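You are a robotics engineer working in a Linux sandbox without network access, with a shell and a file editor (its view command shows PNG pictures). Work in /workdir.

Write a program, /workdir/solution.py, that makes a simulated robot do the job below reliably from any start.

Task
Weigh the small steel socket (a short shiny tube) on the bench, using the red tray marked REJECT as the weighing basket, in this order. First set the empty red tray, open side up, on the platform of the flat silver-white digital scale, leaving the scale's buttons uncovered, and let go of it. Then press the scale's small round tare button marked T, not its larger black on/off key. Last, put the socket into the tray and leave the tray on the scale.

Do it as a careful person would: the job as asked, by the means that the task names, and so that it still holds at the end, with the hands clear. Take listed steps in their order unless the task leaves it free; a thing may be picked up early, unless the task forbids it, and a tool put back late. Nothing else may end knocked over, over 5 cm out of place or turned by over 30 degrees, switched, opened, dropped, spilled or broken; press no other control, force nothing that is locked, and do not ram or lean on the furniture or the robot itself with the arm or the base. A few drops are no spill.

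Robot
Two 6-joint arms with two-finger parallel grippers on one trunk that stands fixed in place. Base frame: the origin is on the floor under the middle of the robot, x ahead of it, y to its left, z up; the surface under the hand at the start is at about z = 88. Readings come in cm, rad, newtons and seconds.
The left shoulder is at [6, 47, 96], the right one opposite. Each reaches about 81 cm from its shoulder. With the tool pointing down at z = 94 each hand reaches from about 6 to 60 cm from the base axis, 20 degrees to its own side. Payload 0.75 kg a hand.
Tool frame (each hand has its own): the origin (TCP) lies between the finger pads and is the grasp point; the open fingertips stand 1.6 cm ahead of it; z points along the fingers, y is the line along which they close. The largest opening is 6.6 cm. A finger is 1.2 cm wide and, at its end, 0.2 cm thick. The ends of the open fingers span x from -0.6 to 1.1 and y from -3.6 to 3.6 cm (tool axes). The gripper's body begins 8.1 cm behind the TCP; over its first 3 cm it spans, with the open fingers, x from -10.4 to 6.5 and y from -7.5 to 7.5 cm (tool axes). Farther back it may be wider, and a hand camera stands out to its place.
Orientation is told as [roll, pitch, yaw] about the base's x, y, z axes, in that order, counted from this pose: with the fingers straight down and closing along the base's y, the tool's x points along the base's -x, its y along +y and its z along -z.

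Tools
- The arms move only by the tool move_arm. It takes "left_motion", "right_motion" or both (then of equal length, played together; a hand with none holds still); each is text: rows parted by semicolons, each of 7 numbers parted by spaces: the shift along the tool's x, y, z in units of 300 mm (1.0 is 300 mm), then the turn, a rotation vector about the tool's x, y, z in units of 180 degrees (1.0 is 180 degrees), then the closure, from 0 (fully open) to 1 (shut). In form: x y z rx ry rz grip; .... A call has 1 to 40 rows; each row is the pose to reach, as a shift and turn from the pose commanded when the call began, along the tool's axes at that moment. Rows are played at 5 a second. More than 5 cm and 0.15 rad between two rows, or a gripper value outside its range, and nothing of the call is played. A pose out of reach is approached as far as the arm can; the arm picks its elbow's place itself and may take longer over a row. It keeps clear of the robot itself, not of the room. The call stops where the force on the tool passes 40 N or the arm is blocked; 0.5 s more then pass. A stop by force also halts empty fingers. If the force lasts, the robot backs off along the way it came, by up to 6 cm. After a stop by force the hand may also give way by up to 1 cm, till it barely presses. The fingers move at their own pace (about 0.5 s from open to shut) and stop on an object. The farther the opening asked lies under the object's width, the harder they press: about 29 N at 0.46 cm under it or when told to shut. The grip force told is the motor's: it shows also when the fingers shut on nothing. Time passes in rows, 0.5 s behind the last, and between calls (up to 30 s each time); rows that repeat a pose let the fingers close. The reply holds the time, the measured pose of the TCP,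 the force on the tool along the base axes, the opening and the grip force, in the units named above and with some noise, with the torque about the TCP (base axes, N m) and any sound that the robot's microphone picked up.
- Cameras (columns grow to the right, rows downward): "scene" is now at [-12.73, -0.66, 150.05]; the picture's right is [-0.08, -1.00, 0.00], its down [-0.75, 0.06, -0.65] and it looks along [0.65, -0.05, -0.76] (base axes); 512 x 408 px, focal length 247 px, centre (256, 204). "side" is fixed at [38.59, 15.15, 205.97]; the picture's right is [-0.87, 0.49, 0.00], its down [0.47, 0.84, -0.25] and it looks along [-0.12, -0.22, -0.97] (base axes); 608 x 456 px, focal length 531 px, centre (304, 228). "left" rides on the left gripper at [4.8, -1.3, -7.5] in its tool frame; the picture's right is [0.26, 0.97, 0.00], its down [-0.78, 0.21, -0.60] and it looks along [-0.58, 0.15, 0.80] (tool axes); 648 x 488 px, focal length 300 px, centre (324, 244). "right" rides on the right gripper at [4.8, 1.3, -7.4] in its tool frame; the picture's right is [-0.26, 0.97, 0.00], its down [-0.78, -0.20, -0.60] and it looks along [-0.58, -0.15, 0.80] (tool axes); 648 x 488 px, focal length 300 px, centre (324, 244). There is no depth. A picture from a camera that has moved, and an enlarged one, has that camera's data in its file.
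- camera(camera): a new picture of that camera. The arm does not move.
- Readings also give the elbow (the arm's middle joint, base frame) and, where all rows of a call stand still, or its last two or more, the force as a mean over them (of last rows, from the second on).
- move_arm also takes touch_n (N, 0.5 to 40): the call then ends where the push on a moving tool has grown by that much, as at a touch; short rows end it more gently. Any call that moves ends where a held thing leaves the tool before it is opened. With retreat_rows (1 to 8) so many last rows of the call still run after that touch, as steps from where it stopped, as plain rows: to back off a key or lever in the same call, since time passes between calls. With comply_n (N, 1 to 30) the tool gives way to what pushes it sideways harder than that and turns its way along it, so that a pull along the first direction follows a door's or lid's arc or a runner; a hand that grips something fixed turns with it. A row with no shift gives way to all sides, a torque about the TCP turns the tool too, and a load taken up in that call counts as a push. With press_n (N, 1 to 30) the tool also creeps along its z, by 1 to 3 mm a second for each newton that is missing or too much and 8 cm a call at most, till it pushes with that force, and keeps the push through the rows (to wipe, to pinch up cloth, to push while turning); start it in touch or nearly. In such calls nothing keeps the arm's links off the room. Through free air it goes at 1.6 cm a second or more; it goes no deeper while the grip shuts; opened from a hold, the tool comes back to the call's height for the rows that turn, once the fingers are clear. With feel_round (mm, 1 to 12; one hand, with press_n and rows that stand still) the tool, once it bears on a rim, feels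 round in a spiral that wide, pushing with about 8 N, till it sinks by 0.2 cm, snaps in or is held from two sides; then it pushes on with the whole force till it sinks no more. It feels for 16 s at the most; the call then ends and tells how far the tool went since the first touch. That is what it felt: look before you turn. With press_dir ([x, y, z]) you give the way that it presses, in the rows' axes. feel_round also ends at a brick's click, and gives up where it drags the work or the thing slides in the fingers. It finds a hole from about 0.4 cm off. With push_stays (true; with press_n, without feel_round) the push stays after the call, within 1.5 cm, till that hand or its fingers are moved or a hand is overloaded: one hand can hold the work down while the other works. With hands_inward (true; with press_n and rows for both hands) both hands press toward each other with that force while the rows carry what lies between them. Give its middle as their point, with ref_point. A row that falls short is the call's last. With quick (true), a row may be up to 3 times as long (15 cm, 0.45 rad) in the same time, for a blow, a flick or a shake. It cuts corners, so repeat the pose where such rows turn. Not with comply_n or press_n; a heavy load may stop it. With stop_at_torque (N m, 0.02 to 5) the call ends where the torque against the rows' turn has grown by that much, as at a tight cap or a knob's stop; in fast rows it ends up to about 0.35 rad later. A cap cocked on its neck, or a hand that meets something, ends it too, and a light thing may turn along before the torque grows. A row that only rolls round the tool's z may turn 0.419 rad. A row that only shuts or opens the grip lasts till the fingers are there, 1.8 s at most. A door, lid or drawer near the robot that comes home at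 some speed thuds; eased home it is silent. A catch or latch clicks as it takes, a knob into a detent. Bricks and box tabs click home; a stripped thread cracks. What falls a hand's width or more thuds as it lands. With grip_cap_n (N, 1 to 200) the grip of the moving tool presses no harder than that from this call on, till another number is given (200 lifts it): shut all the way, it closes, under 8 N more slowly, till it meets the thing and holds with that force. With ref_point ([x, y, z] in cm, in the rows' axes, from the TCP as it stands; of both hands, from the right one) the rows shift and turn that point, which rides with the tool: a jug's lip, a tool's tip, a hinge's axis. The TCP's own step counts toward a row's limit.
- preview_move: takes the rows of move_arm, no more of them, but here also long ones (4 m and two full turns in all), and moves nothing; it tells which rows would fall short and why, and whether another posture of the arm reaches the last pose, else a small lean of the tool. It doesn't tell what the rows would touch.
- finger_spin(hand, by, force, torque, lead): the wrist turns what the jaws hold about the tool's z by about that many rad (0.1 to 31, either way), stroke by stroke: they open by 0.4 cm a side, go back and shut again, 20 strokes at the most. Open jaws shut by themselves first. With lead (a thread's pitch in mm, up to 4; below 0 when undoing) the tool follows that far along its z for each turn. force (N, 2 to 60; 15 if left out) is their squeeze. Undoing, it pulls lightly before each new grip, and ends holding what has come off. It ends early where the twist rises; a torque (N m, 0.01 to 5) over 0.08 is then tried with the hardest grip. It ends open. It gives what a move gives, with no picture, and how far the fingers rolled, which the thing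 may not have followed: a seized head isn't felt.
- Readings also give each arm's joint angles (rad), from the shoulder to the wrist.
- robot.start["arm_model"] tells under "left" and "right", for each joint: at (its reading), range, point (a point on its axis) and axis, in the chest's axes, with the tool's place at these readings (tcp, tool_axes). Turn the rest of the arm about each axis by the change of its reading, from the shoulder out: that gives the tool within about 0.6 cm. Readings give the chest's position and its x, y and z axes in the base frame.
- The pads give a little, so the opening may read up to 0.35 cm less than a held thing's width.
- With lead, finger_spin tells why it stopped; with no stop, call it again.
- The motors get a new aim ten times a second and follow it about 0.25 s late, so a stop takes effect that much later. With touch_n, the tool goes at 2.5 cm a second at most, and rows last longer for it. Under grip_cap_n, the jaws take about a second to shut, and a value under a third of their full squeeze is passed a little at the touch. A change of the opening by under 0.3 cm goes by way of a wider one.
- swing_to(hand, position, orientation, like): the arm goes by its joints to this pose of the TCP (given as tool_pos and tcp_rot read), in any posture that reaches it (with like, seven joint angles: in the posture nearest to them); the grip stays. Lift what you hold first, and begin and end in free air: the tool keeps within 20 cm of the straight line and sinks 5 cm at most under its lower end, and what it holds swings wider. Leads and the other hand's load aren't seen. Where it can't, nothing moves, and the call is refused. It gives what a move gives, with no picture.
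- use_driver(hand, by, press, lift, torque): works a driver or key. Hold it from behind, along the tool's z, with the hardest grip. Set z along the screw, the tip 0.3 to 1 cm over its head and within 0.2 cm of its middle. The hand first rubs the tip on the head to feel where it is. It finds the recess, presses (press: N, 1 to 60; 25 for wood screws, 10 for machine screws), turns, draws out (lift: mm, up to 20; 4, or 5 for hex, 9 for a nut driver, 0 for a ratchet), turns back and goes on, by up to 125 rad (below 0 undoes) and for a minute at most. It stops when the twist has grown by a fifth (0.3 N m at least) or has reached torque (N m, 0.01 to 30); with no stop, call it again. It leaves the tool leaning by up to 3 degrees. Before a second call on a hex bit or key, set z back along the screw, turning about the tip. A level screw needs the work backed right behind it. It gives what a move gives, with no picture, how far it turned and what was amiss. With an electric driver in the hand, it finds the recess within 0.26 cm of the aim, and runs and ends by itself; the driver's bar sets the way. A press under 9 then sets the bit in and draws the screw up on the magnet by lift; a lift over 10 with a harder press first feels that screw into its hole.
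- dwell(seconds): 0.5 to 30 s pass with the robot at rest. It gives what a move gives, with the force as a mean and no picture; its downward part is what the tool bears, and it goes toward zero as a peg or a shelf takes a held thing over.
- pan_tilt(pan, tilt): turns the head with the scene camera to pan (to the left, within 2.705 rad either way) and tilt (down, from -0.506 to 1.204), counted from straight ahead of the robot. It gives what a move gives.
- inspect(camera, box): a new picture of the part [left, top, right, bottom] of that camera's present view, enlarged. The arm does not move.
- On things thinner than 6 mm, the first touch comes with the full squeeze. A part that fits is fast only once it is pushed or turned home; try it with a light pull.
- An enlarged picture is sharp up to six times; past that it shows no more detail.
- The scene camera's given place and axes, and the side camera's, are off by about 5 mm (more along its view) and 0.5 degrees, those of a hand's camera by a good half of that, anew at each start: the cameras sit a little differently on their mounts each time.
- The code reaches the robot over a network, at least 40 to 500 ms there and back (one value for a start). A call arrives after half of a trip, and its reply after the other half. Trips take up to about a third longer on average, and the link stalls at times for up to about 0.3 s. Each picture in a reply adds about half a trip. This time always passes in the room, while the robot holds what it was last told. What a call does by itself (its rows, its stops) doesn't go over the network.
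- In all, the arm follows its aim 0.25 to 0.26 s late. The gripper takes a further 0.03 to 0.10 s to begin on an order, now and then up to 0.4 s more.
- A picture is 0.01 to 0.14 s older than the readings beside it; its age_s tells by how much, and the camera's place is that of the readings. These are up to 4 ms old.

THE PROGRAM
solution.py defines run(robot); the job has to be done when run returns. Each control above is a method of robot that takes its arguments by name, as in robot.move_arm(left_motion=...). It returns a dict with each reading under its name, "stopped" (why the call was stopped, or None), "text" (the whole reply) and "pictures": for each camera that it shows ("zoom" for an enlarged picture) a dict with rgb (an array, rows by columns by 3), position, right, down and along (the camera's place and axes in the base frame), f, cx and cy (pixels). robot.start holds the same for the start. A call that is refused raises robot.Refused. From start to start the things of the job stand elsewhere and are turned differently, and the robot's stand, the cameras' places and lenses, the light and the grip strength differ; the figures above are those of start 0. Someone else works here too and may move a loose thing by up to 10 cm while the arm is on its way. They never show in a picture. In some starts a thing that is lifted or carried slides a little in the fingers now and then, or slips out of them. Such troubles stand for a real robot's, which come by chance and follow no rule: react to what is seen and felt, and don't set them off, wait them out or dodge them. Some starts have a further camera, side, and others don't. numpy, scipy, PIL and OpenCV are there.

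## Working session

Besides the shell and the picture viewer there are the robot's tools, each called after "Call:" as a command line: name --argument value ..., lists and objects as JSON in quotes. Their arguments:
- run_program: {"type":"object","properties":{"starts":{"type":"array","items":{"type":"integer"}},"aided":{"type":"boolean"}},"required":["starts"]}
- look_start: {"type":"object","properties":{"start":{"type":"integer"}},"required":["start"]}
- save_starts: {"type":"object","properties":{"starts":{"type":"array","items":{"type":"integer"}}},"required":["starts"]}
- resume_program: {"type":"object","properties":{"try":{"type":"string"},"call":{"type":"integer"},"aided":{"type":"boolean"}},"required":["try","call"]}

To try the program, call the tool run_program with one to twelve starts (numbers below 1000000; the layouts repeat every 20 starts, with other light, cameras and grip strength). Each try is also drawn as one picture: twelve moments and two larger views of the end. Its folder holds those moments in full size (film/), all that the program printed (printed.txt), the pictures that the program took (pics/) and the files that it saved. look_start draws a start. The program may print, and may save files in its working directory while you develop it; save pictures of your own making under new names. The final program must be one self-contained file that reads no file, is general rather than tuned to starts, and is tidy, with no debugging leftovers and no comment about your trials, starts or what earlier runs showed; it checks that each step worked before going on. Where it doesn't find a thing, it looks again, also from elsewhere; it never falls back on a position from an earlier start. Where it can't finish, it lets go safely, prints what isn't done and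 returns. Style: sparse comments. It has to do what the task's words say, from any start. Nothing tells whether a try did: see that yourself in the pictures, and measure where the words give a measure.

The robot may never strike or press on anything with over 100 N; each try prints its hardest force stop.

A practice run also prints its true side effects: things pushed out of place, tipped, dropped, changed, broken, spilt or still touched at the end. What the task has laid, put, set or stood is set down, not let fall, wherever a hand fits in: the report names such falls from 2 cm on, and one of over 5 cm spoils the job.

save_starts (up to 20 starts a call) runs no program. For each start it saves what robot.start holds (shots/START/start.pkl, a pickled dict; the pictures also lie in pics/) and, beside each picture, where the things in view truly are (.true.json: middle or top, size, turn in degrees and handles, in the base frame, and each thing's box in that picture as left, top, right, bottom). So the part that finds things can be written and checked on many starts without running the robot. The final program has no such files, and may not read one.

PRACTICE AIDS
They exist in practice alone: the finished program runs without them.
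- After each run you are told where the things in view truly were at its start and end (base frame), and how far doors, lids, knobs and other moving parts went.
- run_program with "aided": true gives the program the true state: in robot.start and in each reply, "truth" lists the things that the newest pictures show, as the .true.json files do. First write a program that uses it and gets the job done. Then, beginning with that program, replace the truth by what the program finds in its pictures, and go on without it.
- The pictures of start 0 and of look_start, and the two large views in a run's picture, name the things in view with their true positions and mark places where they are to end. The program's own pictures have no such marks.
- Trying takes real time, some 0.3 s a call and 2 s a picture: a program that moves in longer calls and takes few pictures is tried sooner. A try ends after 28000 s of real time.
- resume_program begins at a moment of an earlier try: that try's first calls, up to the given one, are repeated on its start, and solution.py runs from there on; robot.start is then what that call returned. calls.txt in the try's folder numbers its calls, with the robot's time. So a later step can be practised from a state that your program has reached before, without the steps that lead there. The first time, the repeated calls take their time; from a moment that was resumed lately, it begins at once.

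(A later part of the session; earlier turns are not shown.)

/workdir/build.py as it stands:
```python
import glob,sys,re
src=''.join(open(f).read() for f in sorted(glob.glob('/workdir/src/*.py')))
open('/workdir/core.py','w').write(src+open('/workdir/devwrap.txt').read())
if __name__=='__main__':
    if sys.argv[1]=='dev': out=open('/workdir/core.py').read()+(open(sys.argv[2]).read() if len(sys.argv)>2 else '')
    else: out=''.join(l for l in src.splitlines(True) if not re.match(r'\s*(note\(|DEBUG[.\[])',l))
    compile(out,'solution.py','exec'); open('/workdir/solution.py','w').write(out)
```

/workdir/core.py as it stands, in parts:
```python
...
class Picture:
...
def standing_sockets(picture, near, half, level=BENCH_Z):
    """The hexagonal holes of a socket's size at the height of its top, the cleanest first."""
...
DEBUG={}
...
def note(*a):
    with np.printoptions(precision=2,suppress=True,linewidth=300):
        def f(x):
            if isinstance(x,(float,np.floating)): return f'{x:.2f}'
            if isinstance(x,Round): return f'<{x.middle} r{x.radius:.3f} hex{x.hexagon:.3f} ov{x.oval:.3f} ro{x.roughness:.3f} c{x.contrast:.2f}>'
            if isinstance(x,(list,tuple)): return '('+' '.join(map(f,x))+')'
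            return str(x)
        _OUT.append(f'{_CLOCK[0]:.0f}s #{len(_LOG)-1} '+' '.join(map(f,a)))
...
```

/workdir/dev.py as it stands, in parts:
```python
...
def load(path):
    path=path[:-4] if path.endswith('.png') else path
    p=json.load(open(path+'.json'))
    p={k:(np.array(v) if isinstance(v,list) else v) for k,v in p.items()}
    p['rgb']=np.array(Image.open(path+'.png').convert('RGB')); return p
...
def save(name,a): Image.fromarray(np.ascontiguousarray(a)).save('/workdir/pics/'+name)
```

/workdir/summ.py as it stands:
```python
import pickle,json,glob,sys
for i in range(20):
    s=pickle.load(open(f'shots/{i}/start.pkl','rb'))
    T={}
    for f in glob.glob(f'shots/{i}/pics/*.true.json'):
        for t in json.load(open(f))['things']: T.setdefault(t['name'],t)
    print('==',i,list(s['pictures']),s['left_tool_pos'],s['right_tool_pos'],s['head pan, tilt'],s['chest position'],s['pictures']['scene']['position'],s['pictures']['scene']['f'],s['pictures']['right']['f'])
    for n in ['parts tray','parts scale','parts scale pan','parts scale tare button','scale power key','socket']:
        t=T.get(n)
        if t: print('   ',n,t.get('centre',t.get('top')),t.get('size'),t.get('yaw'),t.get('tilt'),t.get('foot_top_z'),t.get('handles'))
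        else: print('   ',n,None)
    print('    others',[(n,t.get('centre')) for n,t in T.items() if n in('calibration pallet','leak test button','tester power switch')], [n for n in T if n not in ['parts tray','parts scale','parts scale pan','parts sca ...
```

```bash
cd /workdir && cat lm.py mont.py dev.py && cat runs/006_start2/out.txt | cut -c1-220 && python3 summ.py
```

```text
import sys,pickle,cv2,numpy as np
from PIL import Image, ImageDraw
cols,w=int(sys.argv[1]),int(sys.argv[2]); ims=[]
for a in sys.argv[3:]:
    run,tags=a.split(':'); L=pickle.load(open(f'runs/{run}/log.pkl','rb'))
    for t in tags.split(','):
        ims+=[(run+' '+t,e[1]['rgb']) for e in L if e[0]==t]
h=int(w*0.78); im=Image.new('RGB',(w*cols,h*((len(ims)+cols-1)//cols)))
for k,(n,a) in enumerate(ims):
    a=Image.fromarray(a); s=min(w/a.width,h/a.height); a=a.resize((int(a.width*s),int(a.height*s)),Image.LANCZOS)
    ImageDraw.Draw(a).text((3,3),n,fill=(255,255,0)); im.paste(a,(w*(k%cols),h*(k//cols)))
im.save('pics/m.png')
import sys
from PIL import Image, ImageDraw
out,cols,w=sys.argv[1],int(sys.argv[2]),int(sys.argv[3]); fs=sys.argv[4:]
h=int(w*0.78); rows=(len(fs)+cols-1)//cols
im=Image.new('RGB',(w*cols,h*rows))
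for k,f in enumerate(fs):
    a=Image.open(f).convert('RGB'); s=min(w/a.width,h/a.height); a=a.resize((int(a.width*s),int(a.height*s)),Image.LANCZOS)
    ImageDraw.Draw(a).text((3,3),f.replace('runs/','').replace('pics/','')[-32:],fill=(255,255,0))
    im.paste(a,(w*(k%cols),h*(k//cols)))
im.save(out)
import json,numpy as np,cv2,glob,os,pickle
from PIL import Image
def load(path):
    path=path[:-4] if path.endswith('.png') else path
    p=json.load(open(path+'.json'))
    p={k:(np.array(v) if isinstance(v,list) else v) for k,v in p.items()}
    p['rgb']=np.array(Image.open(path+'.png').convert('RGB')); return p
def proj(p,X):
    d=np.asarray(X,float)-p['position']; z=d@p['along']
    return np.stack([p['cx']+p['f']*(d@p['right'])/z,p['cy']+p['f']*(d@p['down'])/z],-1)
def ray(p,uv):
    uv=np.asarray(uv,float)
    return p['along']+((uv[...,:1]-p['cx'])*p['right']+(uv[...,1:]-p['cy'])*p['down'])/p['f']
def onz(p,uv,z):
    d=ray(p,uv); return p['position']+d*(z-p['position'][2])/d[...,2:]
def save(name,a): Image.fromarray(np.ascontiguousarray(a)).save('/workdir/pics/'+name)
2s #-1 left to [ 26.  54. 113.] lag [ 0.35  0.04 -0.04] F (11.60 2.30 8.10) open 6.60 None None
4s #-1 right to [ 26. -54. 113.] lag [ 0.26 -0.08 -0.11] F (9.40 -1.40 7.50) open 6.60 None None
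6s #1 mount [-0.02  0.1  -0.3 ] ([-0.02  0.1  -0.3 ] 0.02)
6s #3 tray ([38.77 15.27 92.09] [ 0.2  0.3 19.2]) [30 30 30 30]
6s #3 trim 0.69 [-0.13 -0.29  0.  ]
6s #5 tray ([39.05 15.13 93.01] [ 0.   0.  19.2]) [30 30 30 30]
6s #7 scale [ 37.8  -16.76  89.8 ] 0.46 15.72 [1.81 2.32]
6s #8 hole <[ 39.38 -47.98  90.8 ] r0.650 hex0.050 ov0.008 ro0.014 c0.40> True True (0.00 0.00)
12s #8 left to [ 35.01  26.75 105.  ] lag [-0.3   0.31 -0.11] F (-8.30 9.70 -5.80) open 6.60 None None
13s #8 left to [ 35.01  26.75 100.22] lag [-0.04  0.01  0.5 ] F (0.70 -2.30 7.00) open 6.60 None None
13s #9 tray ([38.9  15.09 93.01] [-0.4  0.9 19.1]) [21 26 30 30]
13s #10 mount [-0.41  0.01 -0.09] ([-0.41  0.01 -0.09] 0.01)
13s #10 wall True [-0.48  0.04] 1.00
15s #10 left to [35.23 26.29 96.22] lag [ 0.06 -0.04  0.52] F (1.30 -1.80 7.10) open 6.60 None None
15s #11 tray ([39.01 15.12 92.89] [-0.7  0.7 18.9]) [20 15 30 30]
15s #12 wall True [ 0.02 -0.  ] 1.00
18s #12 left to [35.13 26.37 91.2 ] lag [ 0.14 -0.06  0.49] F (1.50 -1.90 7.20) open 6.60 None None
20s #12 left to [35.13 26.37 91.2 ] lag [ 0.14 -0.02  0.43] F (-0.60 -0.40 7.10) open 0.36 None None
20s #13 tray ([39.01 15.11 93.05] [-0.1  0.1 19.1]) [30  9 30 30]
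23s #13 left to [34.18 26.19 95.5 ] lag [-0.07  0.37 -1.18] F (3.90 -3.80 -10.60) open 0.36 None None
23s #14 tray ([37.92 15.33 95.99] [-1.   0.2 19.1]) [30 10 30 30]
25s #14 left to [34.19 26.2  97.  ] lag [-0.15  0.44 -1.38] F (1.80 0.70 -14.70) open 0.36 None None
25s #15 tray ([37.9  15.39 96.84] [-0.4  0.8 18.7]) [25  7 30 30]
29s #15 left to [39.8  14.69 97.02] lag [-0.15  0.57 -0.49] F (-8.70 10.90 -4.40) open 0.40 None None
29s #16 tray ([39.7   3.16 98.34] [-0.5 -1.6  0.8]) [30 11 30 30]
34s #16 left to [41.81 -2.39 95.57] lag [ 0.06  0.39 -0.89] F (-16.90 31.20 -8.40) open 0.40 None None
34s #17 tray ([ 42.08 -14.25  96.34] [ 0.2 -0.5  0.2]) [26  6 30 30]
36s #18 left to [41.33 -2.07 94.9 ] lag [ 0.13  0.23 -1.63] F (9.80 -18.20 2.60) open 0.36 None None
36s #19 tray ([ 41.77 -14.09  94.97] [-0.   0.5  0.7]) [26  6 30 30]
38s #19 left to [41.28 -1.9  94.48] lag [ 0.17  0.13 -1.38] F (15.50 -27.30 5.80) open 0.36 None None
38s #20 tray ([ 41.76 -13.98  95.06] [-1.4  0.   0.7]) [26  4 30 30]
38s #20 gaps [ 0.58 -0.04  0.57 -0.05]
40s #20 left to [41.28 -1.9  94.48] lag [ 0.12  0.15 -1.46] F (10.30 -18.30 1.80) open 6.60 None None
42s #20 left to [ 41.28  -1.9  104.  ] lag [ 0.06  0.08 -0.3 ] F (-2.20 4.90 0.60) open 6.60 None None
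47s #20 left to [ 26.  54. 113.] lag [-0.24 -0.17 -0.15] F (-7.70 -3.20 -12.00) open 6.60 None None
47s #22 tray ([ 41.68 -14.07  94.93] [-0.1  0.1  0.7]) [30 30 30 30]
47s #24 scale [ 37.82 -16.77  89.8 ] 0.41 15.72 [1.8  2.35]
47s #24 placed? off [-0.02 -0.13  0.13] free 1.99 yaw 0.31 tilt 0.13
51s #24 right to [ 23.66 -24.67 105.  ] lag [-0.11 -0.46 -0.06] F (-4.00 -9.90 -5.80) open 0.00 None None
52s #24 right to [ 23.66 -24.67 100.25] lag [ 0.05 -0.11  0.51] F (0.00 0.00 6.10) open 0.00 None None
52s #26 tare [ 24.46 -24.57  89.34] <[ 24.05 -24.51  90.1 ] r0.852 hex0.001 ov0.011 ro0.006 c0.91>
54s #26 right to [ 22.84 -24.47  94.75] lag [ 0.23 -0.01  0.41] F (0.50 -0.30 6.60) open 0.00 None None
54s #28 tare [ 24.78 -25.22  89.43] <[ 24.15 -25.06  90.1 ] r0.836 hex0.001 ov0.016 ro0.008 c0.84>
56s #28 right to [ 24.25 -25.21  92.46] lag [0.08 0.19 0.47] F (-1.50 1.10 5.70) open 0.00 None None
56s #30 tare [ 25.13 -25.33  89.59] <[ 24.55 -25.21  90.1 ] r0.834 hex0.004 ov0.026 ro0.009 c0.65>
57s #30 right to [ 25.02 -25.52  91.81] lag [0.1  0.11 0.49] F (-1.30 1.00 7.10) open 0.00 None None
59s #30 right to [ 24.99 -25.44  89.59] lag [0.24 0.01 1.75] F (1.60 -0.50 -1.40) open 0.00 stopped in row 6 (right hand): the force on the tool changed by as much as was asked; the commanded pose now l click
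61s #30 right to [ 22.01 -25.36  99.74] lag [ 0.02 -0.28 -0.77] F (1.70 1.40 -9.80) open 0.00 None None
62s #30 right to [ 22.01 -25.36 105.  ] lag [-0.   -0.16 -0.81] F (1.30 0.70 -7.70) open 0.00 None None
65s #30 right to [ 26. -54. 113.] lag [-0.09  0.18 -0.1 ] F (-6.70 3.20 -9.50) open 0.00 None None
65s #32 tray ([ 41.69 -14.07  94.92] [-0.1  0.1  0.7]) [30 30 30 30]
65s #34 scale [ 37.82 -16.77  89.8 ] 0.43 15.72 [1.8  2.35]
65s #34 placed? off [-0.02 -0.13  0.12] free 2.00 yaw 0.31 tilt 0.11
65s #35 hole <[ 39.37 -47.99  90.8 ] r0.653 hex0.056 ov0.009 ro0.015 c0.43> True True (0.00 0.00)
65s #36 merit [2.03 2.1  2.17 2.24 2.31 2.38 2.45 2.48 2.41 2.34 2.27 2.2  2.13 2.06 1.99 1.92 1.85 1.78]
70s #36 right to [ 39.49 -47.94 105.  ] lag [-0.32 -0.16  0.04] F (-5.20 -0.20 0.40) open 4.59 None None
70s #36 right to [ 39.49 -47.94  99.44] lag [-0.11 -0.05  0.39] F (0.90 0.40 6.20) open 4.59 None None
70s #38 sight () ()
73s #38 right to [ 39.49 -47.94  99.44] lag [-0.12 -0.07  0.23] F (0.50 1.20 6.50) open 4.59 None None
74s #38 right to [ 39.49 -47.94 105.  ] lag [-0.06 -0.04 -1.16] F (1.00 -1.90 -8.30) open 4.59 None None
76s #38 right to [ 26. -54. 113.] lag [ 0.26  0.01 -0.54] F (1.80 0.00 -7.20) open 4.59 None None
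76s #40 tray ([ 41.68 -14.07  94.92] [-0.1  0.1  0.7]) [30 30 30 30]
76s #42 scale [ 37.82 -16.77  89.8 ] 0.40 15.72 [1.81 2.35]
76s #42 placed? off [-0.02 -0.12  0.12] free 2.00 yaw 0.34 tilt 0.12
76s #43 inside True 0.71
== 0 ['scene', 'right', 'left', 'side'] [39.71, 46.97, 111.46] [32.93, -25.87, 111.72] [-0.082, 0.859] [-0.01, -0.01, 95.98] [-12.73  -0.66 150.05] 246.9 300.5
    parts tray [35.5, 21.1, 90.5] [25.0, 25.0, 5.0] 3.0 0 [88.0, 93.0] None
    parts scale [32.7, -17.5, 88.9] [24.0, 29.0, 1.8] -90.0 0 [88.0, 89.8] None
    parts scale pan [34.5, -17.5, 89.8] [21.6, 21.0] -90.0 None None None
    parts scale tare button [21.6, -25.3, 89.9] None None None None [[21.6, -25.3, 90.1]]
    scale power key [21.6, -9.7, 90.1] None None None None [[21.6, -9.7, 90.5]]
    socket [42.2, -51.7, 89.4] [1.9, 1.8, 2.8] -105.0 0 [88.0, 90.8] None
    others [('tester power switch', [47.4, 39.2, 90.8]), ('leak test button', [52.2, 23.0, 94.4]), ('calibration pallet', [62.8, -32.5, 95.3])] []
== 1 ['scene', 'right', 'left', 'side'] [26.61, 11.51, 111.62] [25.98, -12.92, 115.03] [0.023, 0.909] [0.02, 0.01, 96.01] [-12.98   0.17 149.65] 212.4 300.5
    parts tray [38.4, 22.5, 90.5] [25.0, 25.0, 5.0] 10.0 0 [88.0, 93.0] None
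    parts scale [37.7, -7.5, 88.9] [24.0, 29.0, 1.8] -90.0 0 [88.0, 89.8] None
    parts scale pan [39.5, -7.5, 89.8] [21.6, 21.0] -90.0 None None None
    parts scale tare button [26.6, -15.3, 89.9] None None None None [[26.6, -15.3, 90.1]]
    scale power key [26.6, 0.3, 90.1] None None None None [[26.6, 0.3, 90.5]]
    socket [28.6, -32.5, 89.4] [1.9, 1.8, 2.8] 142.0 0 [88.0, 90.8] None
    others [('leak test button', [57.2, 33.0, 94.4])] []
== 2 ['scene', 'right', 'left', 'side'] [39.66, 47.0, 111.26] [36.91, -34.46, 111.77] [-0.124, 0.756] [0.0, -0.0, 96.01] [-12.24  -1.05 150.91] 207.5 300.5
    parts tray [39.1, 14.1, 90.5] [25.0, 25.0, 5.0] -161.0 0 [88.0, 93.0] None
    parts scale [37.7, -17.5, 88.9] [24.0, 29.0, 1.8] -90.0 0 [88.0, 89.8] None
    parts scale pan [39.5, -17.5, 89.8] [21.6, 21.0] -90.0 None None None
    parts scale tare button [26.6, -25.3, 89.9] None None None None [[26.6, -25.3, 90.1]]
    scale power key [26.6, -9.7, 90.1] None None None None [[26.6, -9.7, 90.5]]
    socket [38.8, -48.4, 89.4] [1.9, 1.8, 2.8] -142.0 0 [88.0, 90.8] None
    others [('tester power switch', [52.4, 39.2, 90.8]), ('leak test button', [57.2, 23.0, 94.4]), ('calibration pallet', [67.8, -32.5, 95.3])] []
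== 3 ['scene', 'right', 'left', 'side'] [28.7, 4.71, 111.54] [32.13, -26.82, 111.73] [0.113, 0.749] [0.02, 0.01, 96.02] [-12.2    0.97 150.96] 194.4 300.5
    parts tray [39.2, 15.1, 90.5] [25.0, 25.0, 5.0] 174.0 0 [88.0, 93.0] None
    parts scale [37.7, -12.5, 88.9] [24.0, 29.0, 1.8] -90.0 0 [88.0, 89.8] None
    parts scale pan [39.5, -12.5, 89.8] [21.6, 21.0] -90.0 None None None
    parts scale tare button [26.6, -20.3, 89.9] None None None None [[26.6, -20.3, 90.1]]
    scale power key [26.6, -4.7, 90.1] None None None None [[26.6, -4.7, 90.5]]
    socket [41.8, -39.8, 89.4] [1.9, 1.8, 2.8] 131.0 0 [88.0, 90.8] None
    others [('leak test button', [57.2, 28.0, 94.4]), ('calibration pallet', [67.8, -27.5, 95.3])] []
== 4 ['scene', 'right', 'left', 'side'] [26.02, 12.95, 111.57] [27.1, -10.38, 111.62] [-0.044, 0.796] [-0.0, -0.0, 96.01] [-12.38  -0.37 150.56] 202.1 300.5
    parts tray [39.3, 26.6, 90.5] [25.0, 25.0, 5.0] 4.0 0 [88.0, 93.0] None
    parts scale [37.7, -7.5, 88.9] [24.0, 29.0, 1.8] -90.0 0 [88.0, 89.8] None
    parts scale pan [39.5, -7.5, 89.8] [21.6, 21.0] -90.0 None None None
    parts scale tare button [26.6, -15.3, 89.9] None None None None [[26.6, -15.3, 90.1]]
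    scale power key [26.6, 0.3, 90.1] None None None None [[26.6, 0.3, 90.5]]
    socket [52.7, -35.2, 89.4] [1.9, 1.8, 2.8] -127.0 0 [88.0, 90.8] None
    others [('leak test button', [57.2, 33.0, 94.4])] []
== 5 ['scene', 'right', 'left', 'side'] [39.63, 46.94, 111.4] [28.58, -20.92, 111.66] [-0.075, 0.929] [-0.01, -0.01, 96.01] [-13.12  -0.57 149.5 ] 208.7 300.5
    parts tray [37.3, 16.5, 90.5] [25.0, 25.0, 5.0] 86.0 0 [88.0, 93.0] None
    parts scale [37.7, -12.5, 88.9] [24.0, 29.0, 1.8] -90.0 0 [88.0, 89.8] None
    parts scale pan [39.5, -12.5, 89.8] [21.6, 21.0] -90.0 None None None
    parts scale tare button [26.6, -20.3, 89.9] None None None None [[26.6, -20.3, 90.1]]
    scale power key [26.6, -4.7, 90.1] None None None None [[26.6, -4.7, 90.5]]
    socket [43.1, -37.2, 89.4] [1.9, 1.8, 2.8] 28.0 0 [88.0, 90.8] None
    others [('tester power switch', [52.4, 44.2, 90.8]), ('leak test button', [57.2, 28.0, 94.4])] []
== 6 ['scene', 'right', 'left', 'side'] [25.99, 12.87, 111.64] [26.93, -10.85, 111.62] [0.129, 0.78] [0.02, -0.01, 95.98] [-12.36   1.08 150.71] 206.7 300.5
    parts tray [44.4, 24.2, 90.5] [25.0, 25.0, 5.0] 17.0 0 [88.0, 93.0] None
    parts scale [42.7, -7.5, 88.9] [24.0, 29.0, 1.8] -90.0 0 [88.0, 89.8] None
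    parts scale pan [44.5, -7.5, 89.8] [21.6, 21.0] -90.0 None None None
    parts scale tare button [31.6, -15.3, 89.9] None None None None [[31.6, -15.3, 90.1]]
    scale power key [31.6, 0.3, 90.1] None None None None [[31.6, 0.3, 90.5]]
    socket [46.9, -25.0, 89.4] [1.9, 1.8, 2.8] -138.0 0 [88.0, 90.8] None
    others [] []
== 7 ['scene', 'right', 'left', 'side'] [28.16, 6.94, 111.49] [28.66, -20.86, 111.8] [0.077, 0.869] [-0.0, 0.01, 96.02] [-12.77   0.61 149.97] 220.4 300.5
    parts tray [33.6, 23.0, 90.5] [25.0, 25.0, 5.0] 13.0 0 [88.0, 93.0] None
    parts scale [32.7, -12.5, 88.9] [24.0, 29.0, 1.8] -90.0 0 [88.0, 89.8] None
    parts scale pan [34.5, -12.5, 89.8] [21.6, 21.0] -90.0 None None None
    parts scale tare button [21.6, -20.3, 89.9] None None None None [[21.6, -20.3, 90.1]]
    scale power key [21.6, -4.7, 90.1] None None None None [[21.6, -4.7, 90.5]]
    socket [47.8, -41.5, 89.4] [1.9, 1.8, 2.8] 124.0 0 [88.0, 90.8] None
    others [('leak test button', [52.2, 28.0, 94.4]), ('calibration pallet', [62.8, -27.5, 95.3])] []
== 8 ['scene', 'right', 'left', 'side'] [27.41, 9.51, 111.55] [26.1, -12.57, 111.66] [-0.024, 1.028] [0.0, 0.0, 96.0] [-13.73  -0.17 148.78] 224.1 300.5
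    parts tray [41.6, 16.3, 90.5] [25.0, 25.0, 5.0] 85.0 0 [88.0, 93.0] None
    parts scale [42.7, -12.5, 88.9] [24.0, 29.0, 1.8] -90.0 0 [88.0, 89.8] None
    parts scale pan [44.5, -12.5, 89.8] [21.6, 21.0] -90.0 None None None
    parts scale tare button [31.6, -20.3, 89.9] None None None None [[31.6, -20.3, 90.1]]
    scale power key [31.6, -4.7, 90.1] None None None None [[31.6, -4.7, 90.5]]
    socket [47.6, -30.4, 89.4] [1.9, 1.8, 2.8] -39.0 0 [88.0, 90.8] None
    others [('leak test button', [62.2, 28.0, 94.4])] []
== 9 ['scene', 'right', 'left', 'side'] [28.63, 4.95, 111.49] [33.37, -25.24, 111.71] [-0.054, 1.059] [0.02, -0.0, 96.0] [-13.95  -0.37 148.56] 191.1 300.5
    parts tray [36.9, 14.3, 90.5] [25.0, 25.0, 5.0] -1.0 0 [88.0, 93.0] None
    parts scale [37.7, -17.5, 88.9] [24.0, 29.0, 1.8] -90.0 0 [88.0, 89.8] None
    parts scale pan [39.5, -17.5, 89.8] [21.6, 21.0] -90.0 None None None
    parts scale tare button [26.6, -25.3, 89.9] None None None None [[26.6, -25.3, 90.1]]
    scale power key [26.6, -9.7, 90.1] None None None None [[26.6, -9.7, 90.5]]
    socket [45.9, -35.9, 89.4] [1.9, 1.8, 2.8] -102.0 0 [88.0, 90.8] None
    others [('leak test button', [57.2, 23.0, 94.4]), ('calibration pallet', [67.8, -32.5, 95.3])] []
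== 10 ['scene', 'right', 'left', 'side'] [27.32, 9.68, 111.57] [27.48, -9.2, 111.54] [0.14, 0.841] [0.01, 0.01, 95.99] [-12.68   1.13 150.19] 204.8 300.5
    parts tray [34.1, 22.6, 90.5] [25.0, 25.0, 5.0] -68.0 0 [88.0, 93.0] None
    parts scale [32.7, -7.5, 88.9] [24.0, 29.0, 1.8] -90.0 0 [88.0, 89.8] None
    parts scale pan [34.5, -7.5, 89.8] [21.6, 21.0] -90.0 None None None
    parts scale tare button [21.6, -15.3, 89.9] None None None None [[21.6, -15.3, 90.1]]
    scale power key [21.6, 0.3, 90.1] None None None None [[21.6, 0.3, 90.5]]
    socket [39.8, -24.7, 89.4] [1.9, 1.8, 2.8] -171.0 0 [88.0, 90.8] None
    others [('leak test button', [52.2, 33.0, 94.4]), ('calibration pallet', [62.8, -22.5, 95.3])] []
== 11 ['scene', 'right', 'left', 'side'] [28.81, 4.03, 111.49] [31.28, -27.76, 114.98] [-0.148, 0.852] [0.01, 0.01, 96.01] [-12.75  -1.19 150.11] 236.3 300.5
    parts tray [36.7, 13.2, 90.5] [25.0, 25.0, 5.0] -93.0 0 [88.0, 93.0] None
    parts scale [37.7, -17.5, 88.9] [24.0, 29.0, 1.8] -90.0 0 [88.0, 89.8] None
    parts scale pan [39.5, -17.5, 89.8] [21.6, 21.0] -90.0 None None None
    parts scale tare button [26.6, -25.3, 89.9] None None None None [[26.6, -25.3, 90.1]]
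    scale power key [26.6, -9.7, 90.1] None None None None [[26.6, -9.7, 90.5]]
    socket [38.3, -32.5, 89.4] [1.9, 1.8, 2.8] -149.0 0 [88.0, 90.8] None
    others [('leak test button', [57.2, 23.0, 94.4]), ('calibration pallet', [67.8, -32.5, 95.3])] []
== 12 ['scene', 'right', 'left', 'side'] [28.11, 7.33, 111.59] [29.04, -20.29, 111.74] [-0.035, 0.86] [0.01, 0.02, 96.02] [-12.71  -0.28 150.03] 260.1 300.5
    parts tray [33.8, 20.2, 90.5] [25.0, 25.0, 5.0] 109.0 0 [88.0, 93.0] None
    parts scale [32.7, -12.5, 88.9] [24.0, 29.0, 1.8] -90.0 0 [88.0, 89.8] None
    parts scale pan [34.5, -12.5, 89.8] [21.6, 21.0] -90.0 None None None
    parts scale tare button [21.6, -20.3, 89.9] None None None None [[21.6, -20.3, 90.1]]
    scale power key [21.6, -4.7, 90.1] None None None None [[21.6, -4.7, 90.5]]
    socket [32.4, -44.6, 89.4] [1.9, 1.8, 2.8] -118.0 0 [88.0, 90.8] None
    others [('leak test button', [52.2, 28.0, 94.4]), ('calibration pallet', [62.8, -27.5, 95.3])] []
== 13 ['scene', 'right', 'left', 'side'] [28.38, 5.98, 111.53] [30.96, -17.22, 115.33] [0.072, 0.888] [-0.02, -0.01, 96.02] [-12.88   0.57 149.81] 225.0 300.5
    parts tray [40.4, 17.5, 90.5] [25.0, 25.0, 5.0] -85.0 0 [88.0, 93.0] None
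    parts scale [37.7, -12.5, 88.9] [24.0, 29.0, 1.8] -90.0 0 [88.0, 89.8] None
    parts scale pan [39.5, -12.5, 89.8] [21.6, 21.0] -90.0 None None None
    parts scale tare button [26.6, -20.3, 89.9] None None None None [[26.6, -20.3, 90.1]]
    scale power key [26.6, -4.7, 90.1] None None None None [[26.6, -4.7, 90.5]]
    socket [50.1, -32.2, 89.4] [1.9, 1.8, 2.8] -12.0 0 [88.0, 90.8] None
    others [('leak test button', [57.2, 28.0, 94.4])] []
== 14 ['scene', 'right', 'left', 'side'] [28.13, 7.18, 111.53] [26.34, -12.21, 113.79] [0.115, 0.74] [0.01, -0.02, 96.03] [-12.16   1.   151.04] 249.3 300.5
    parts tray [36.8, 22.8, 90.5] [25.0, 25.0, 5.0] 2.0 0 [88.0, 93.0] None
    parts scale [37.7, -12.5, 88.9] [24.0, 29.0, 1.8] -90.0 0 [88.0, 89.8] None
    parts scale pan [39.5, -12.5, 89.8] [21.6, 21.0] -90.0 None None None
    parts scale tare button [26.6, -20.3, 89.9] None None None None [[26.6, -20.3, 90.1]]
    scale power key [26.6, -4.7, 90.1] None None None None [[26.6, -4.7, 90.5]]
    socket [45.7, -35.2, 89.4] [1.9, 1.8, 2.8] -134.0 0 [88.0, 90.8] None
    others [('leak test button', [57.2, 28.0, 94.4])] []
== 15 ['scene', 'right', 'left', 'side'] [26.95, 10.89, 111.67] [31.16, -16.93, 114.29] [0.143, 0.92] [0.0, 0.0, 96.0] [-13.12   1.1  149.58] 216.3 300.5
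    parts tray [40.5, 24.1, 90.5] [25.0, 25.0, 5.0] 93.0 0 [88.0, 93.0] None
    parts scale [37.7, -12.5, 88.9] [24.0, 29.0, 1.8] -90.0 0 [88.0, 89.8] None
    parts scale pan [39.5, -12.5, 89.8] [21.6, 21.0] -90.0 None None None
    parts scale tare button [26.6, -20.3, 89.9] None None None None [[26.6, -20.3, 90.1]]
    scale power key [26.6, -4.7, 90.1] None None None None [[26.6, -4.7, 90.5]]
    socket [29.4, -34.1, 89.4] [1.9, 1.8, 2.8] 141.0 0 [88.0, 90.8] None
    others [('leak test button', [57.2, 28.0, 94.4])] []
== 16 ['scene', 'right', 'left', 'side'] [30.06, 47.01, 115.79] [27.67, -22.24, 115.02] [-0.073, 0.955] [-0.01, 0.0, 96.0] [-13.27  -0.54 149.31] 232.1 300.5
    parts tray [33.6, 19.0, 90.5] [25.0, 25.0, 5.0] -82.0 0 [88.0, 93.0] None
    parts scale [32.7, -12.5, 88.9] [24.0, 29.0, 1.8] -90.0 0 [88.0, 89.8] None
    parts scale pan [34.5, -12.5, 89.8] [21.6, 21.0] -90.0 None None None
    parts scale tare button [21.6, -20.3, 89.9] None None None None [[21.6, -20.3, 90.1]]
    scale power key [21.6, -4.7, 90.1] None None None None [[21.6, -4.7, 90.5]]
    socket [24.2, -43.5, 89.4] [1.9, 1.8, 2.8] -55.0 0 [88.0, 90.8] None
    others [('tester power switch', [47.4, 44.2, 90.8]), ('leak test button', [52.2, 28.0, 94.4]), ('calibration pallet', [62.8, -27.5, 95.3])] []
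== 17 ['scene', 'right', 'left', 'side'] [27.43, 9.47, 111.54] [27.05, -10.41, 111.61] [0.22, 0.862] [0.02, 0.0, 96.01] [-12.91   1.74 150.02] 192.8 300.5
    parts tray [37.5, 25.5, 90.5] [25.0, 25.0, 5.0] 179.0 0 [88.0, 93.0] None
    parts scale [37.7, -7.5, 88.9] [24.0, 29.0, 1.8] -90.0 0 [88.0, 89.8] None
    parts scale pan [39.5, -7.5, 89.8] [21.6, 21.0] -90.0 None None None
    parts scale tare button [26.6, -15.3, 89.9] None None None None [[26.6, -15.3, 90.1]]
    scale power key [26.6, 0.3, 90.1] None None None None [[26.6, 0.3, 90.5]]
    socket [43.9, -34.3, 89.4] [1.9, 1.8, 2.8] -152.0 0 [88.0, 90.8] None
    others [('leak test button', [57.2, 33.0, 94.4])] []
== 18 ['scene', 'right', 'left', 'side'] [26.89, 10.96, 111.65] [26.8, -11.11, 111.6] [-0.031, 1.045] [0.02, -0.02, 95.99] [-13.85  -0.21 148.66] 192.7 300.5
    parts tray [38.6, 27.6, 90.5] [25.0, 25.0, 5.0] -93.0 0 [88.0, 93.0] None
    parts scale [37.7, -7.5, 88.9] [24.0, 29.0, 1.8] -90.0 0 [88.0, 89.8] None
    parts scale pan [39.5, -7.5, 89.8] [21.6, 21.0] -90.0 None None None
    parts scale tare button [26.6, -15.3, 89.9] None None None None [[26.6, -15.3, 90.1]]
    scale power key [26.6, 0.3, 90.1] None None None None [[26.6, 0.3, 90.5]]
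    socket [39.2, -44.5, 89.4] [1.9, 1.8, 2.8] -70.0 0 [88.0, 90.8] None
    others [('leak test button', [57.2, 33.0, 94.4])] []
== 19 ['scene', 'right', 'left', 'side'] [28.69, 4.7, 111.53] [30.84, -17.49, 111.66] [0.044, 0.86] [-0.01, 0.0, 95.98] [-12.71   0.34 150.04] 204.1 300.5
    parts tray [37.3, 22.9, 90.5] [25.0, 25.0, 5.0] -3.0 0 [88.0, 93.0] None
    parts scale [37.7, -12.5, 88.9] [24.0, 29.0, 1.8] -90.0 0 [88.0, 89.8] None
    parts scale pan [39.5, -12.5, 89.8] [21.6, 21.0] -90.0 None None None
    parts scale tare button [26.6, -20.3, 89.9] None None None None [[26.6, -20.3, 90.1]]
    scale power key [26.6, -4.7, 90.1] None None None None [[26.6, -4.7, 90.5]]
    socket [37.4, -46.1, 89.4] [1.9, 1.8, 2.8] -116.0 0 [88.0, 90.8] None
    others [('leak test button', [57.2, 28.0, 94.4]), ('calibration pallet', [67.8, -27.5, 95.3])] []
```

```bash
cd /workdir && cat > li.py <<'EOF'
import sys,pickle,numpy as np,glob
from PIL import Image, ImageDraw
# li.py cols width run:idx,idx ...
cols,w=int(sys.argv[1]),int(sys.argv[2]); ims=[]
for a in sys.argv[3:]:
    run,tags=a.split(':'); L=pickle.load(open(f'runs/{run}/log.pkl','rb'))
    for t in tags.split(','):
        ims.append((run+' #'+t,L[int(t)][1]['rgb']))
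h=int(w*0.78); im=Image.new('RGB',(w*cols,h*((len(ims)+cols-1)//cols)))
for k,(n,a) in enumerate(ims):
    a=Image.fromarray(np.asarray(a,np.uint8)); s=min(w/a.width,h/a.height); a=a.resize((int(a.width*s),int(a.height*s)),Image.LANCZOS)
    ImageDraw.Draw(a).text((3,3),n,fill=(255,255,0)); im.paste(a,(w*(k%cols),h*(k//cols)))
im.save('pics/m.png')
EOF
tail -25 runs/006_start13/out.txt | cut -c1-200; python3 li.py 3 520 006_start2:37,38,43 006_start13:-1,-7,-8
```

```text
143s #110 hole <[ 42.83 -12.95  90.8 ] r0.692 hex0.053 ov0.008 ro0.016 c0.71> False False (0.04 1.00)
143s #114 merit [-1.34 -1.02 -0.61 -0.16  0.41  1.08  1.56  1.71  1.66  1.48  1.16  0.7   0.22 -0.42 -0.91 -1.51 -1.63 -1.71]
151s #114 right to [ 51.32 -33.22 105.  ] lag [-0.43 -0.15  0.42] F (-15.50 -5.60 -6.80) open 4.58 None None
152s #114 right to [ 51.32 -33.22  99.44] lag [-0.05 -0.03  0.99] F (2.40 0.80 5.70) open 4.58 None None
152s #116 sight () ()
154s #116 right to [ 51.32 -33.22  99.44] lag [-0.09 -0.01  0.83] F (2.40 -0.30 5.20) open 4.58 None None
155s #116 right to [ 51.32 -33.22 105.  ] lag [-0.05 -0.01 -0.06] F (-11.00 -4.10 -7.90) open 4.58 None None
158s #116 right to [ 26. -54. 113.] lag [ 0.5  -0.08  0.3 ] F (8.80 -2.30 2.40) open 4.58 None None
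158s #118 tray ([ 42.53 -10.26  94.9 ] [-0.3  0.1  0. ]) [30 30 30 30]
158s #120 scale [ 38.7  -13.26  89.8 ] -0.54 15.70 [1.82 2.43]
158s #120 placed? off [-0.09  0.24  0.1 ] free 1.90 yaw 0.57 tilt 0.28
158s #121 inside False 26.50
158s #123 hole <[ 42.83 -12.95  90.8 ] r0.689 hex0.045 ov0.005 ro0.014 c0.73> False False (0.14 0.57)
158s #127 hole <[ 42.83 -12.95  90.8 ] r0.692 hex0.052 ov0.008 ro0.015 c0.72> False False (0.03 1.00)
158s #131 merit [-1.34 -1.02 -0.61 -0.04  0.44  1.08  1.59  1.77  1.66  1.48  1.16  0.7   0.22 -0.42 -0.91 -1.51 -1.63 -1.63]
167s #131 right to [ 51.32 -33.22 105.  ] lag [-0.25 -0.14  0.38] F (-14.90 -4.80 -7.70) open 4.58 None None
168s #131 right to [ 51.32 -33.22  99.44] lag [-0.04  0.    0.95] F (1.70 0.70 5.50) open 4.58 None None
168s #133 sight () ()
170s #133 right to [ 51.32 -33.22  99.44] lag [-0.04  0.01  0.81] F (2.10 0.10 5.10) open 4.58 None None
171s #133 right to [ 51.32 -33.22 105.  ] lag [-0.06  0.02 -0.45] F (-9.30 -2.50 -6.40) open 4.58 None None
174s #133 right to [ 26. -54. 113.] lag [ 0.49 -0.07  0.33] F (8.60 -1.80 4.70) open 4.58 None None
174s #135 tray ([ 42.54 -10.26  94.9 ] [-0.3  0.1  0. ]) [30 30 30 30]
174s #137 scale [ 38.7  -13.27  89.8 ] -0.55 15.71 [1.83 2.44]
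174s #137 placed? off [-0.09  0.24  0.1 ] free 1.90 yaw 0.58 tilt 0.28
174s #138 inside False 27.06
```

View /workdir/pics/m.png

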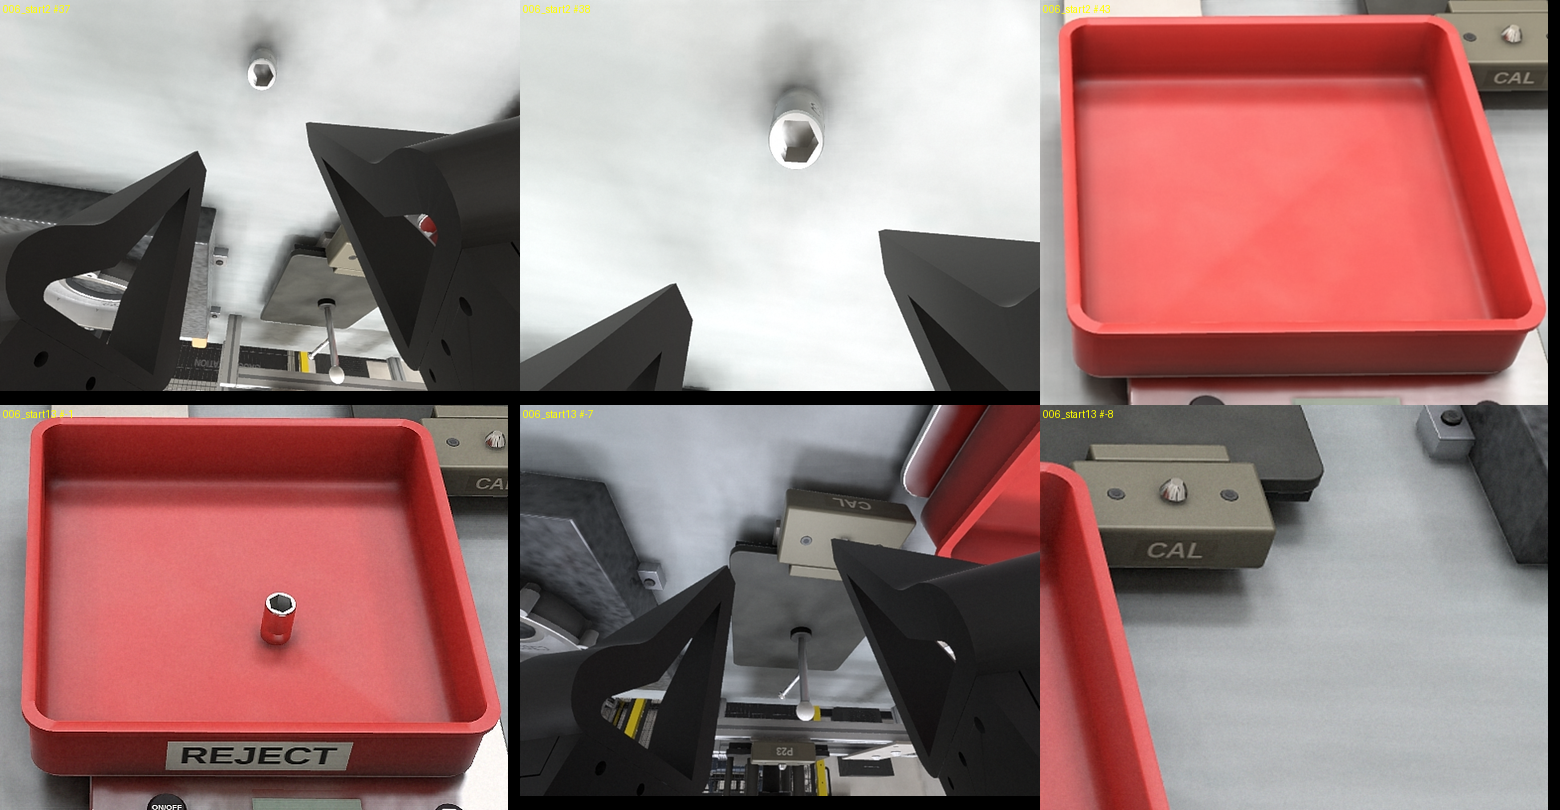

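```bash
cd /workdir && cat > t5.py <<'EOF'
import build,pickle,numpy as np
from core import *
import core
L=pickle.load(open('runs/006_start2/log.pkl','rb'))
p=Picture(L[38][1]); print(p.rgb.shape,p.focal,p.camera.pos)
near=np.array([39.37,-47.99,90.8])
DEBUG.clear()
print(standing_sockets(p,near,6))
for h in DEBUG['holes']: core.note(h)
print('\n'.join(core._OUT))
from dev import save
save('m.png',cv2.resize(np.uint8(p.rgb[60:260,260:460]),None,fx=4,fy=4,interpolation=cv2.INTER_CUBIC))
EOF
python3 t5.py
```

```text
(488, 648, 3) 564.4 [ 33.29 -48.88 106.11]
[]
0s #-1 <[ 39.17 -47.26  90.8 ] r0.520 hex0.056 ov0.139 ro0.044 c0.22>
0s #-1 None
0s #-1 None
0s #-1 <[ 37.87 -47.39  90.8 ] r0.621 hex0.026 ov0.216 ro0.023 c0.06>
0s #-1 None
```

View /workdir/pics/m.png

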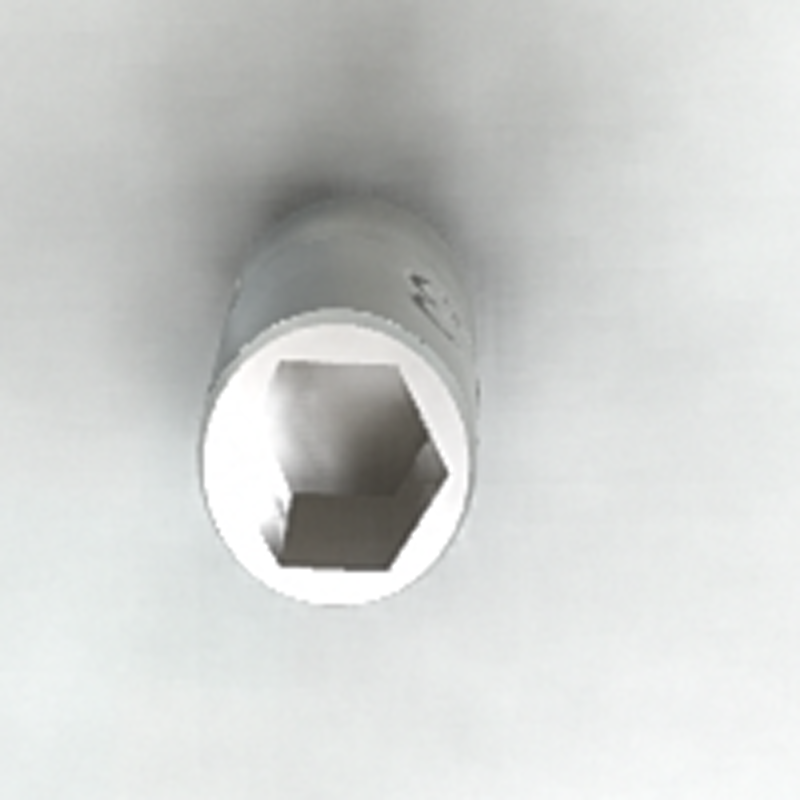

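```bash
cd /workdir && ls runs && python3 - <<'EOF'
import pickle,glob,collections
for r in sorted(glob.glob('runs/*/log.pkl')):
    L=pickle.load(open(r,'rb'))
    print(r,len(L),collections.Counter(e[0][-40:] for e in L).most_common(30) if '005_start2' in r or '004' in r[:9] and 'start0' in r else '')
L=pickle.load(open('runs/005_start2/log.pkl','rb'))
print([ (k,v) for k,v in L[-1][2].items() if 'socket' in k], len(L[-1]))
EOF
cat t4.py | head -50
```

```text
002_start0
003_start0
004_start11
004_start13
004_start2
005_start11
005_start13
005_start2
006_start13
006_start2
runs/004_start11/log.pkl 1 
runs/004_start13/log.pkl 1 
runs/004_start2/log.pkl 1 
runs/005_start11/log.pkl 25 
runs/005_start13/log.pkl 25 
runs/005_start2/log.pkl 25 [('bench', 2), ('wide', 1), ('tray', 1), ('scale', 1), ('socket', 1), ('tray_hover', 1), ('tray_hover_scene', 1), ('tray_down', 1), ('tray_held', 1), ('tray_over', 1), ('tray_set', 1), ('tray_placed', 1), ('T_open', 1), ('T_far', 1), ('T_near', 1), ('T_on', 1), ('s_high', 1), ('s_mid', 1), ('s_low', 1), ('s_grip', 1), ('s_over', 1), ('s_set', 1), ('s_left', 1), ('end', 1)]
runs/006_start13/log.pkl 139 
runs/006_start2/log.pkl 44 
[('socket', {'name': 'socket', 'centre': [40.2, -18.2, 91.6], 'size': [1.9, 1.8, 2.8], 'yaw': -143.0, 'tilt': 0, 'foot_top_z': [90.2, 93.0]})] 4
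import build
from core import *
import pickle, dev
res=[];cams=[]
for i in range(20):
    s=pickle.load(open(f'shots/{i}/start.pkl','rb'))
    P=Picture(s['pictures']['right']); tool=Pose(np.array(s['right_tool_pos']),turn(*s['right_tcp_rot'])@DOWN)
    cams.append(tool.to_local(P.camera.pos))
    out=[]
    v=cv2.GaussianBlur(P.rgb.max(-1),(0,0),0.7)
    for sg in(-1,1):
        c=P.project(tool.to_base([0.55,sg*3.35,1.6]))
        d=P.project(tool.to_base([0.55+0.1,sg*(3.35-0.07),1.6]))-c; d/=np.linalg.norm(d)
        yy,xx=np.mgrid[:v.shape[0],:v.shape[1]]; win=np.hypot(xx-c[0],yy-c[1])<30
        lo,hi=np.percentile(v[win],[5,70])
        m=largest_patch(win&(v<lo+0.4*(hi-lo))); pts=np.argwhere(m)[:,::-1]
        k=np.argsort(pts@d)[-3:]; u=pts[k].mean(0)
        out+=list(P.on_plane(u,tool,1.6)[:2])
    res.append(out)
res=np.array(res); print(res.round(2)); print(np.median(res,0),res.mean(0),res.std(0)); print(np.mean(cams,0),np.std(cams,0))
# far corner
P=Picture(dev.load('runs/003_start0/pics/012_right')); 
tool=Pose(np.array([42.35,-51.75,90.67]),turn(*np.radians([.5,-.7,-.1]))@DOWN)
print(P.on_plane(np.array([(415,167.5),(415.8,192),(231.7,211.7),(241.7,232)]),tool,1.6).round(2))
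```

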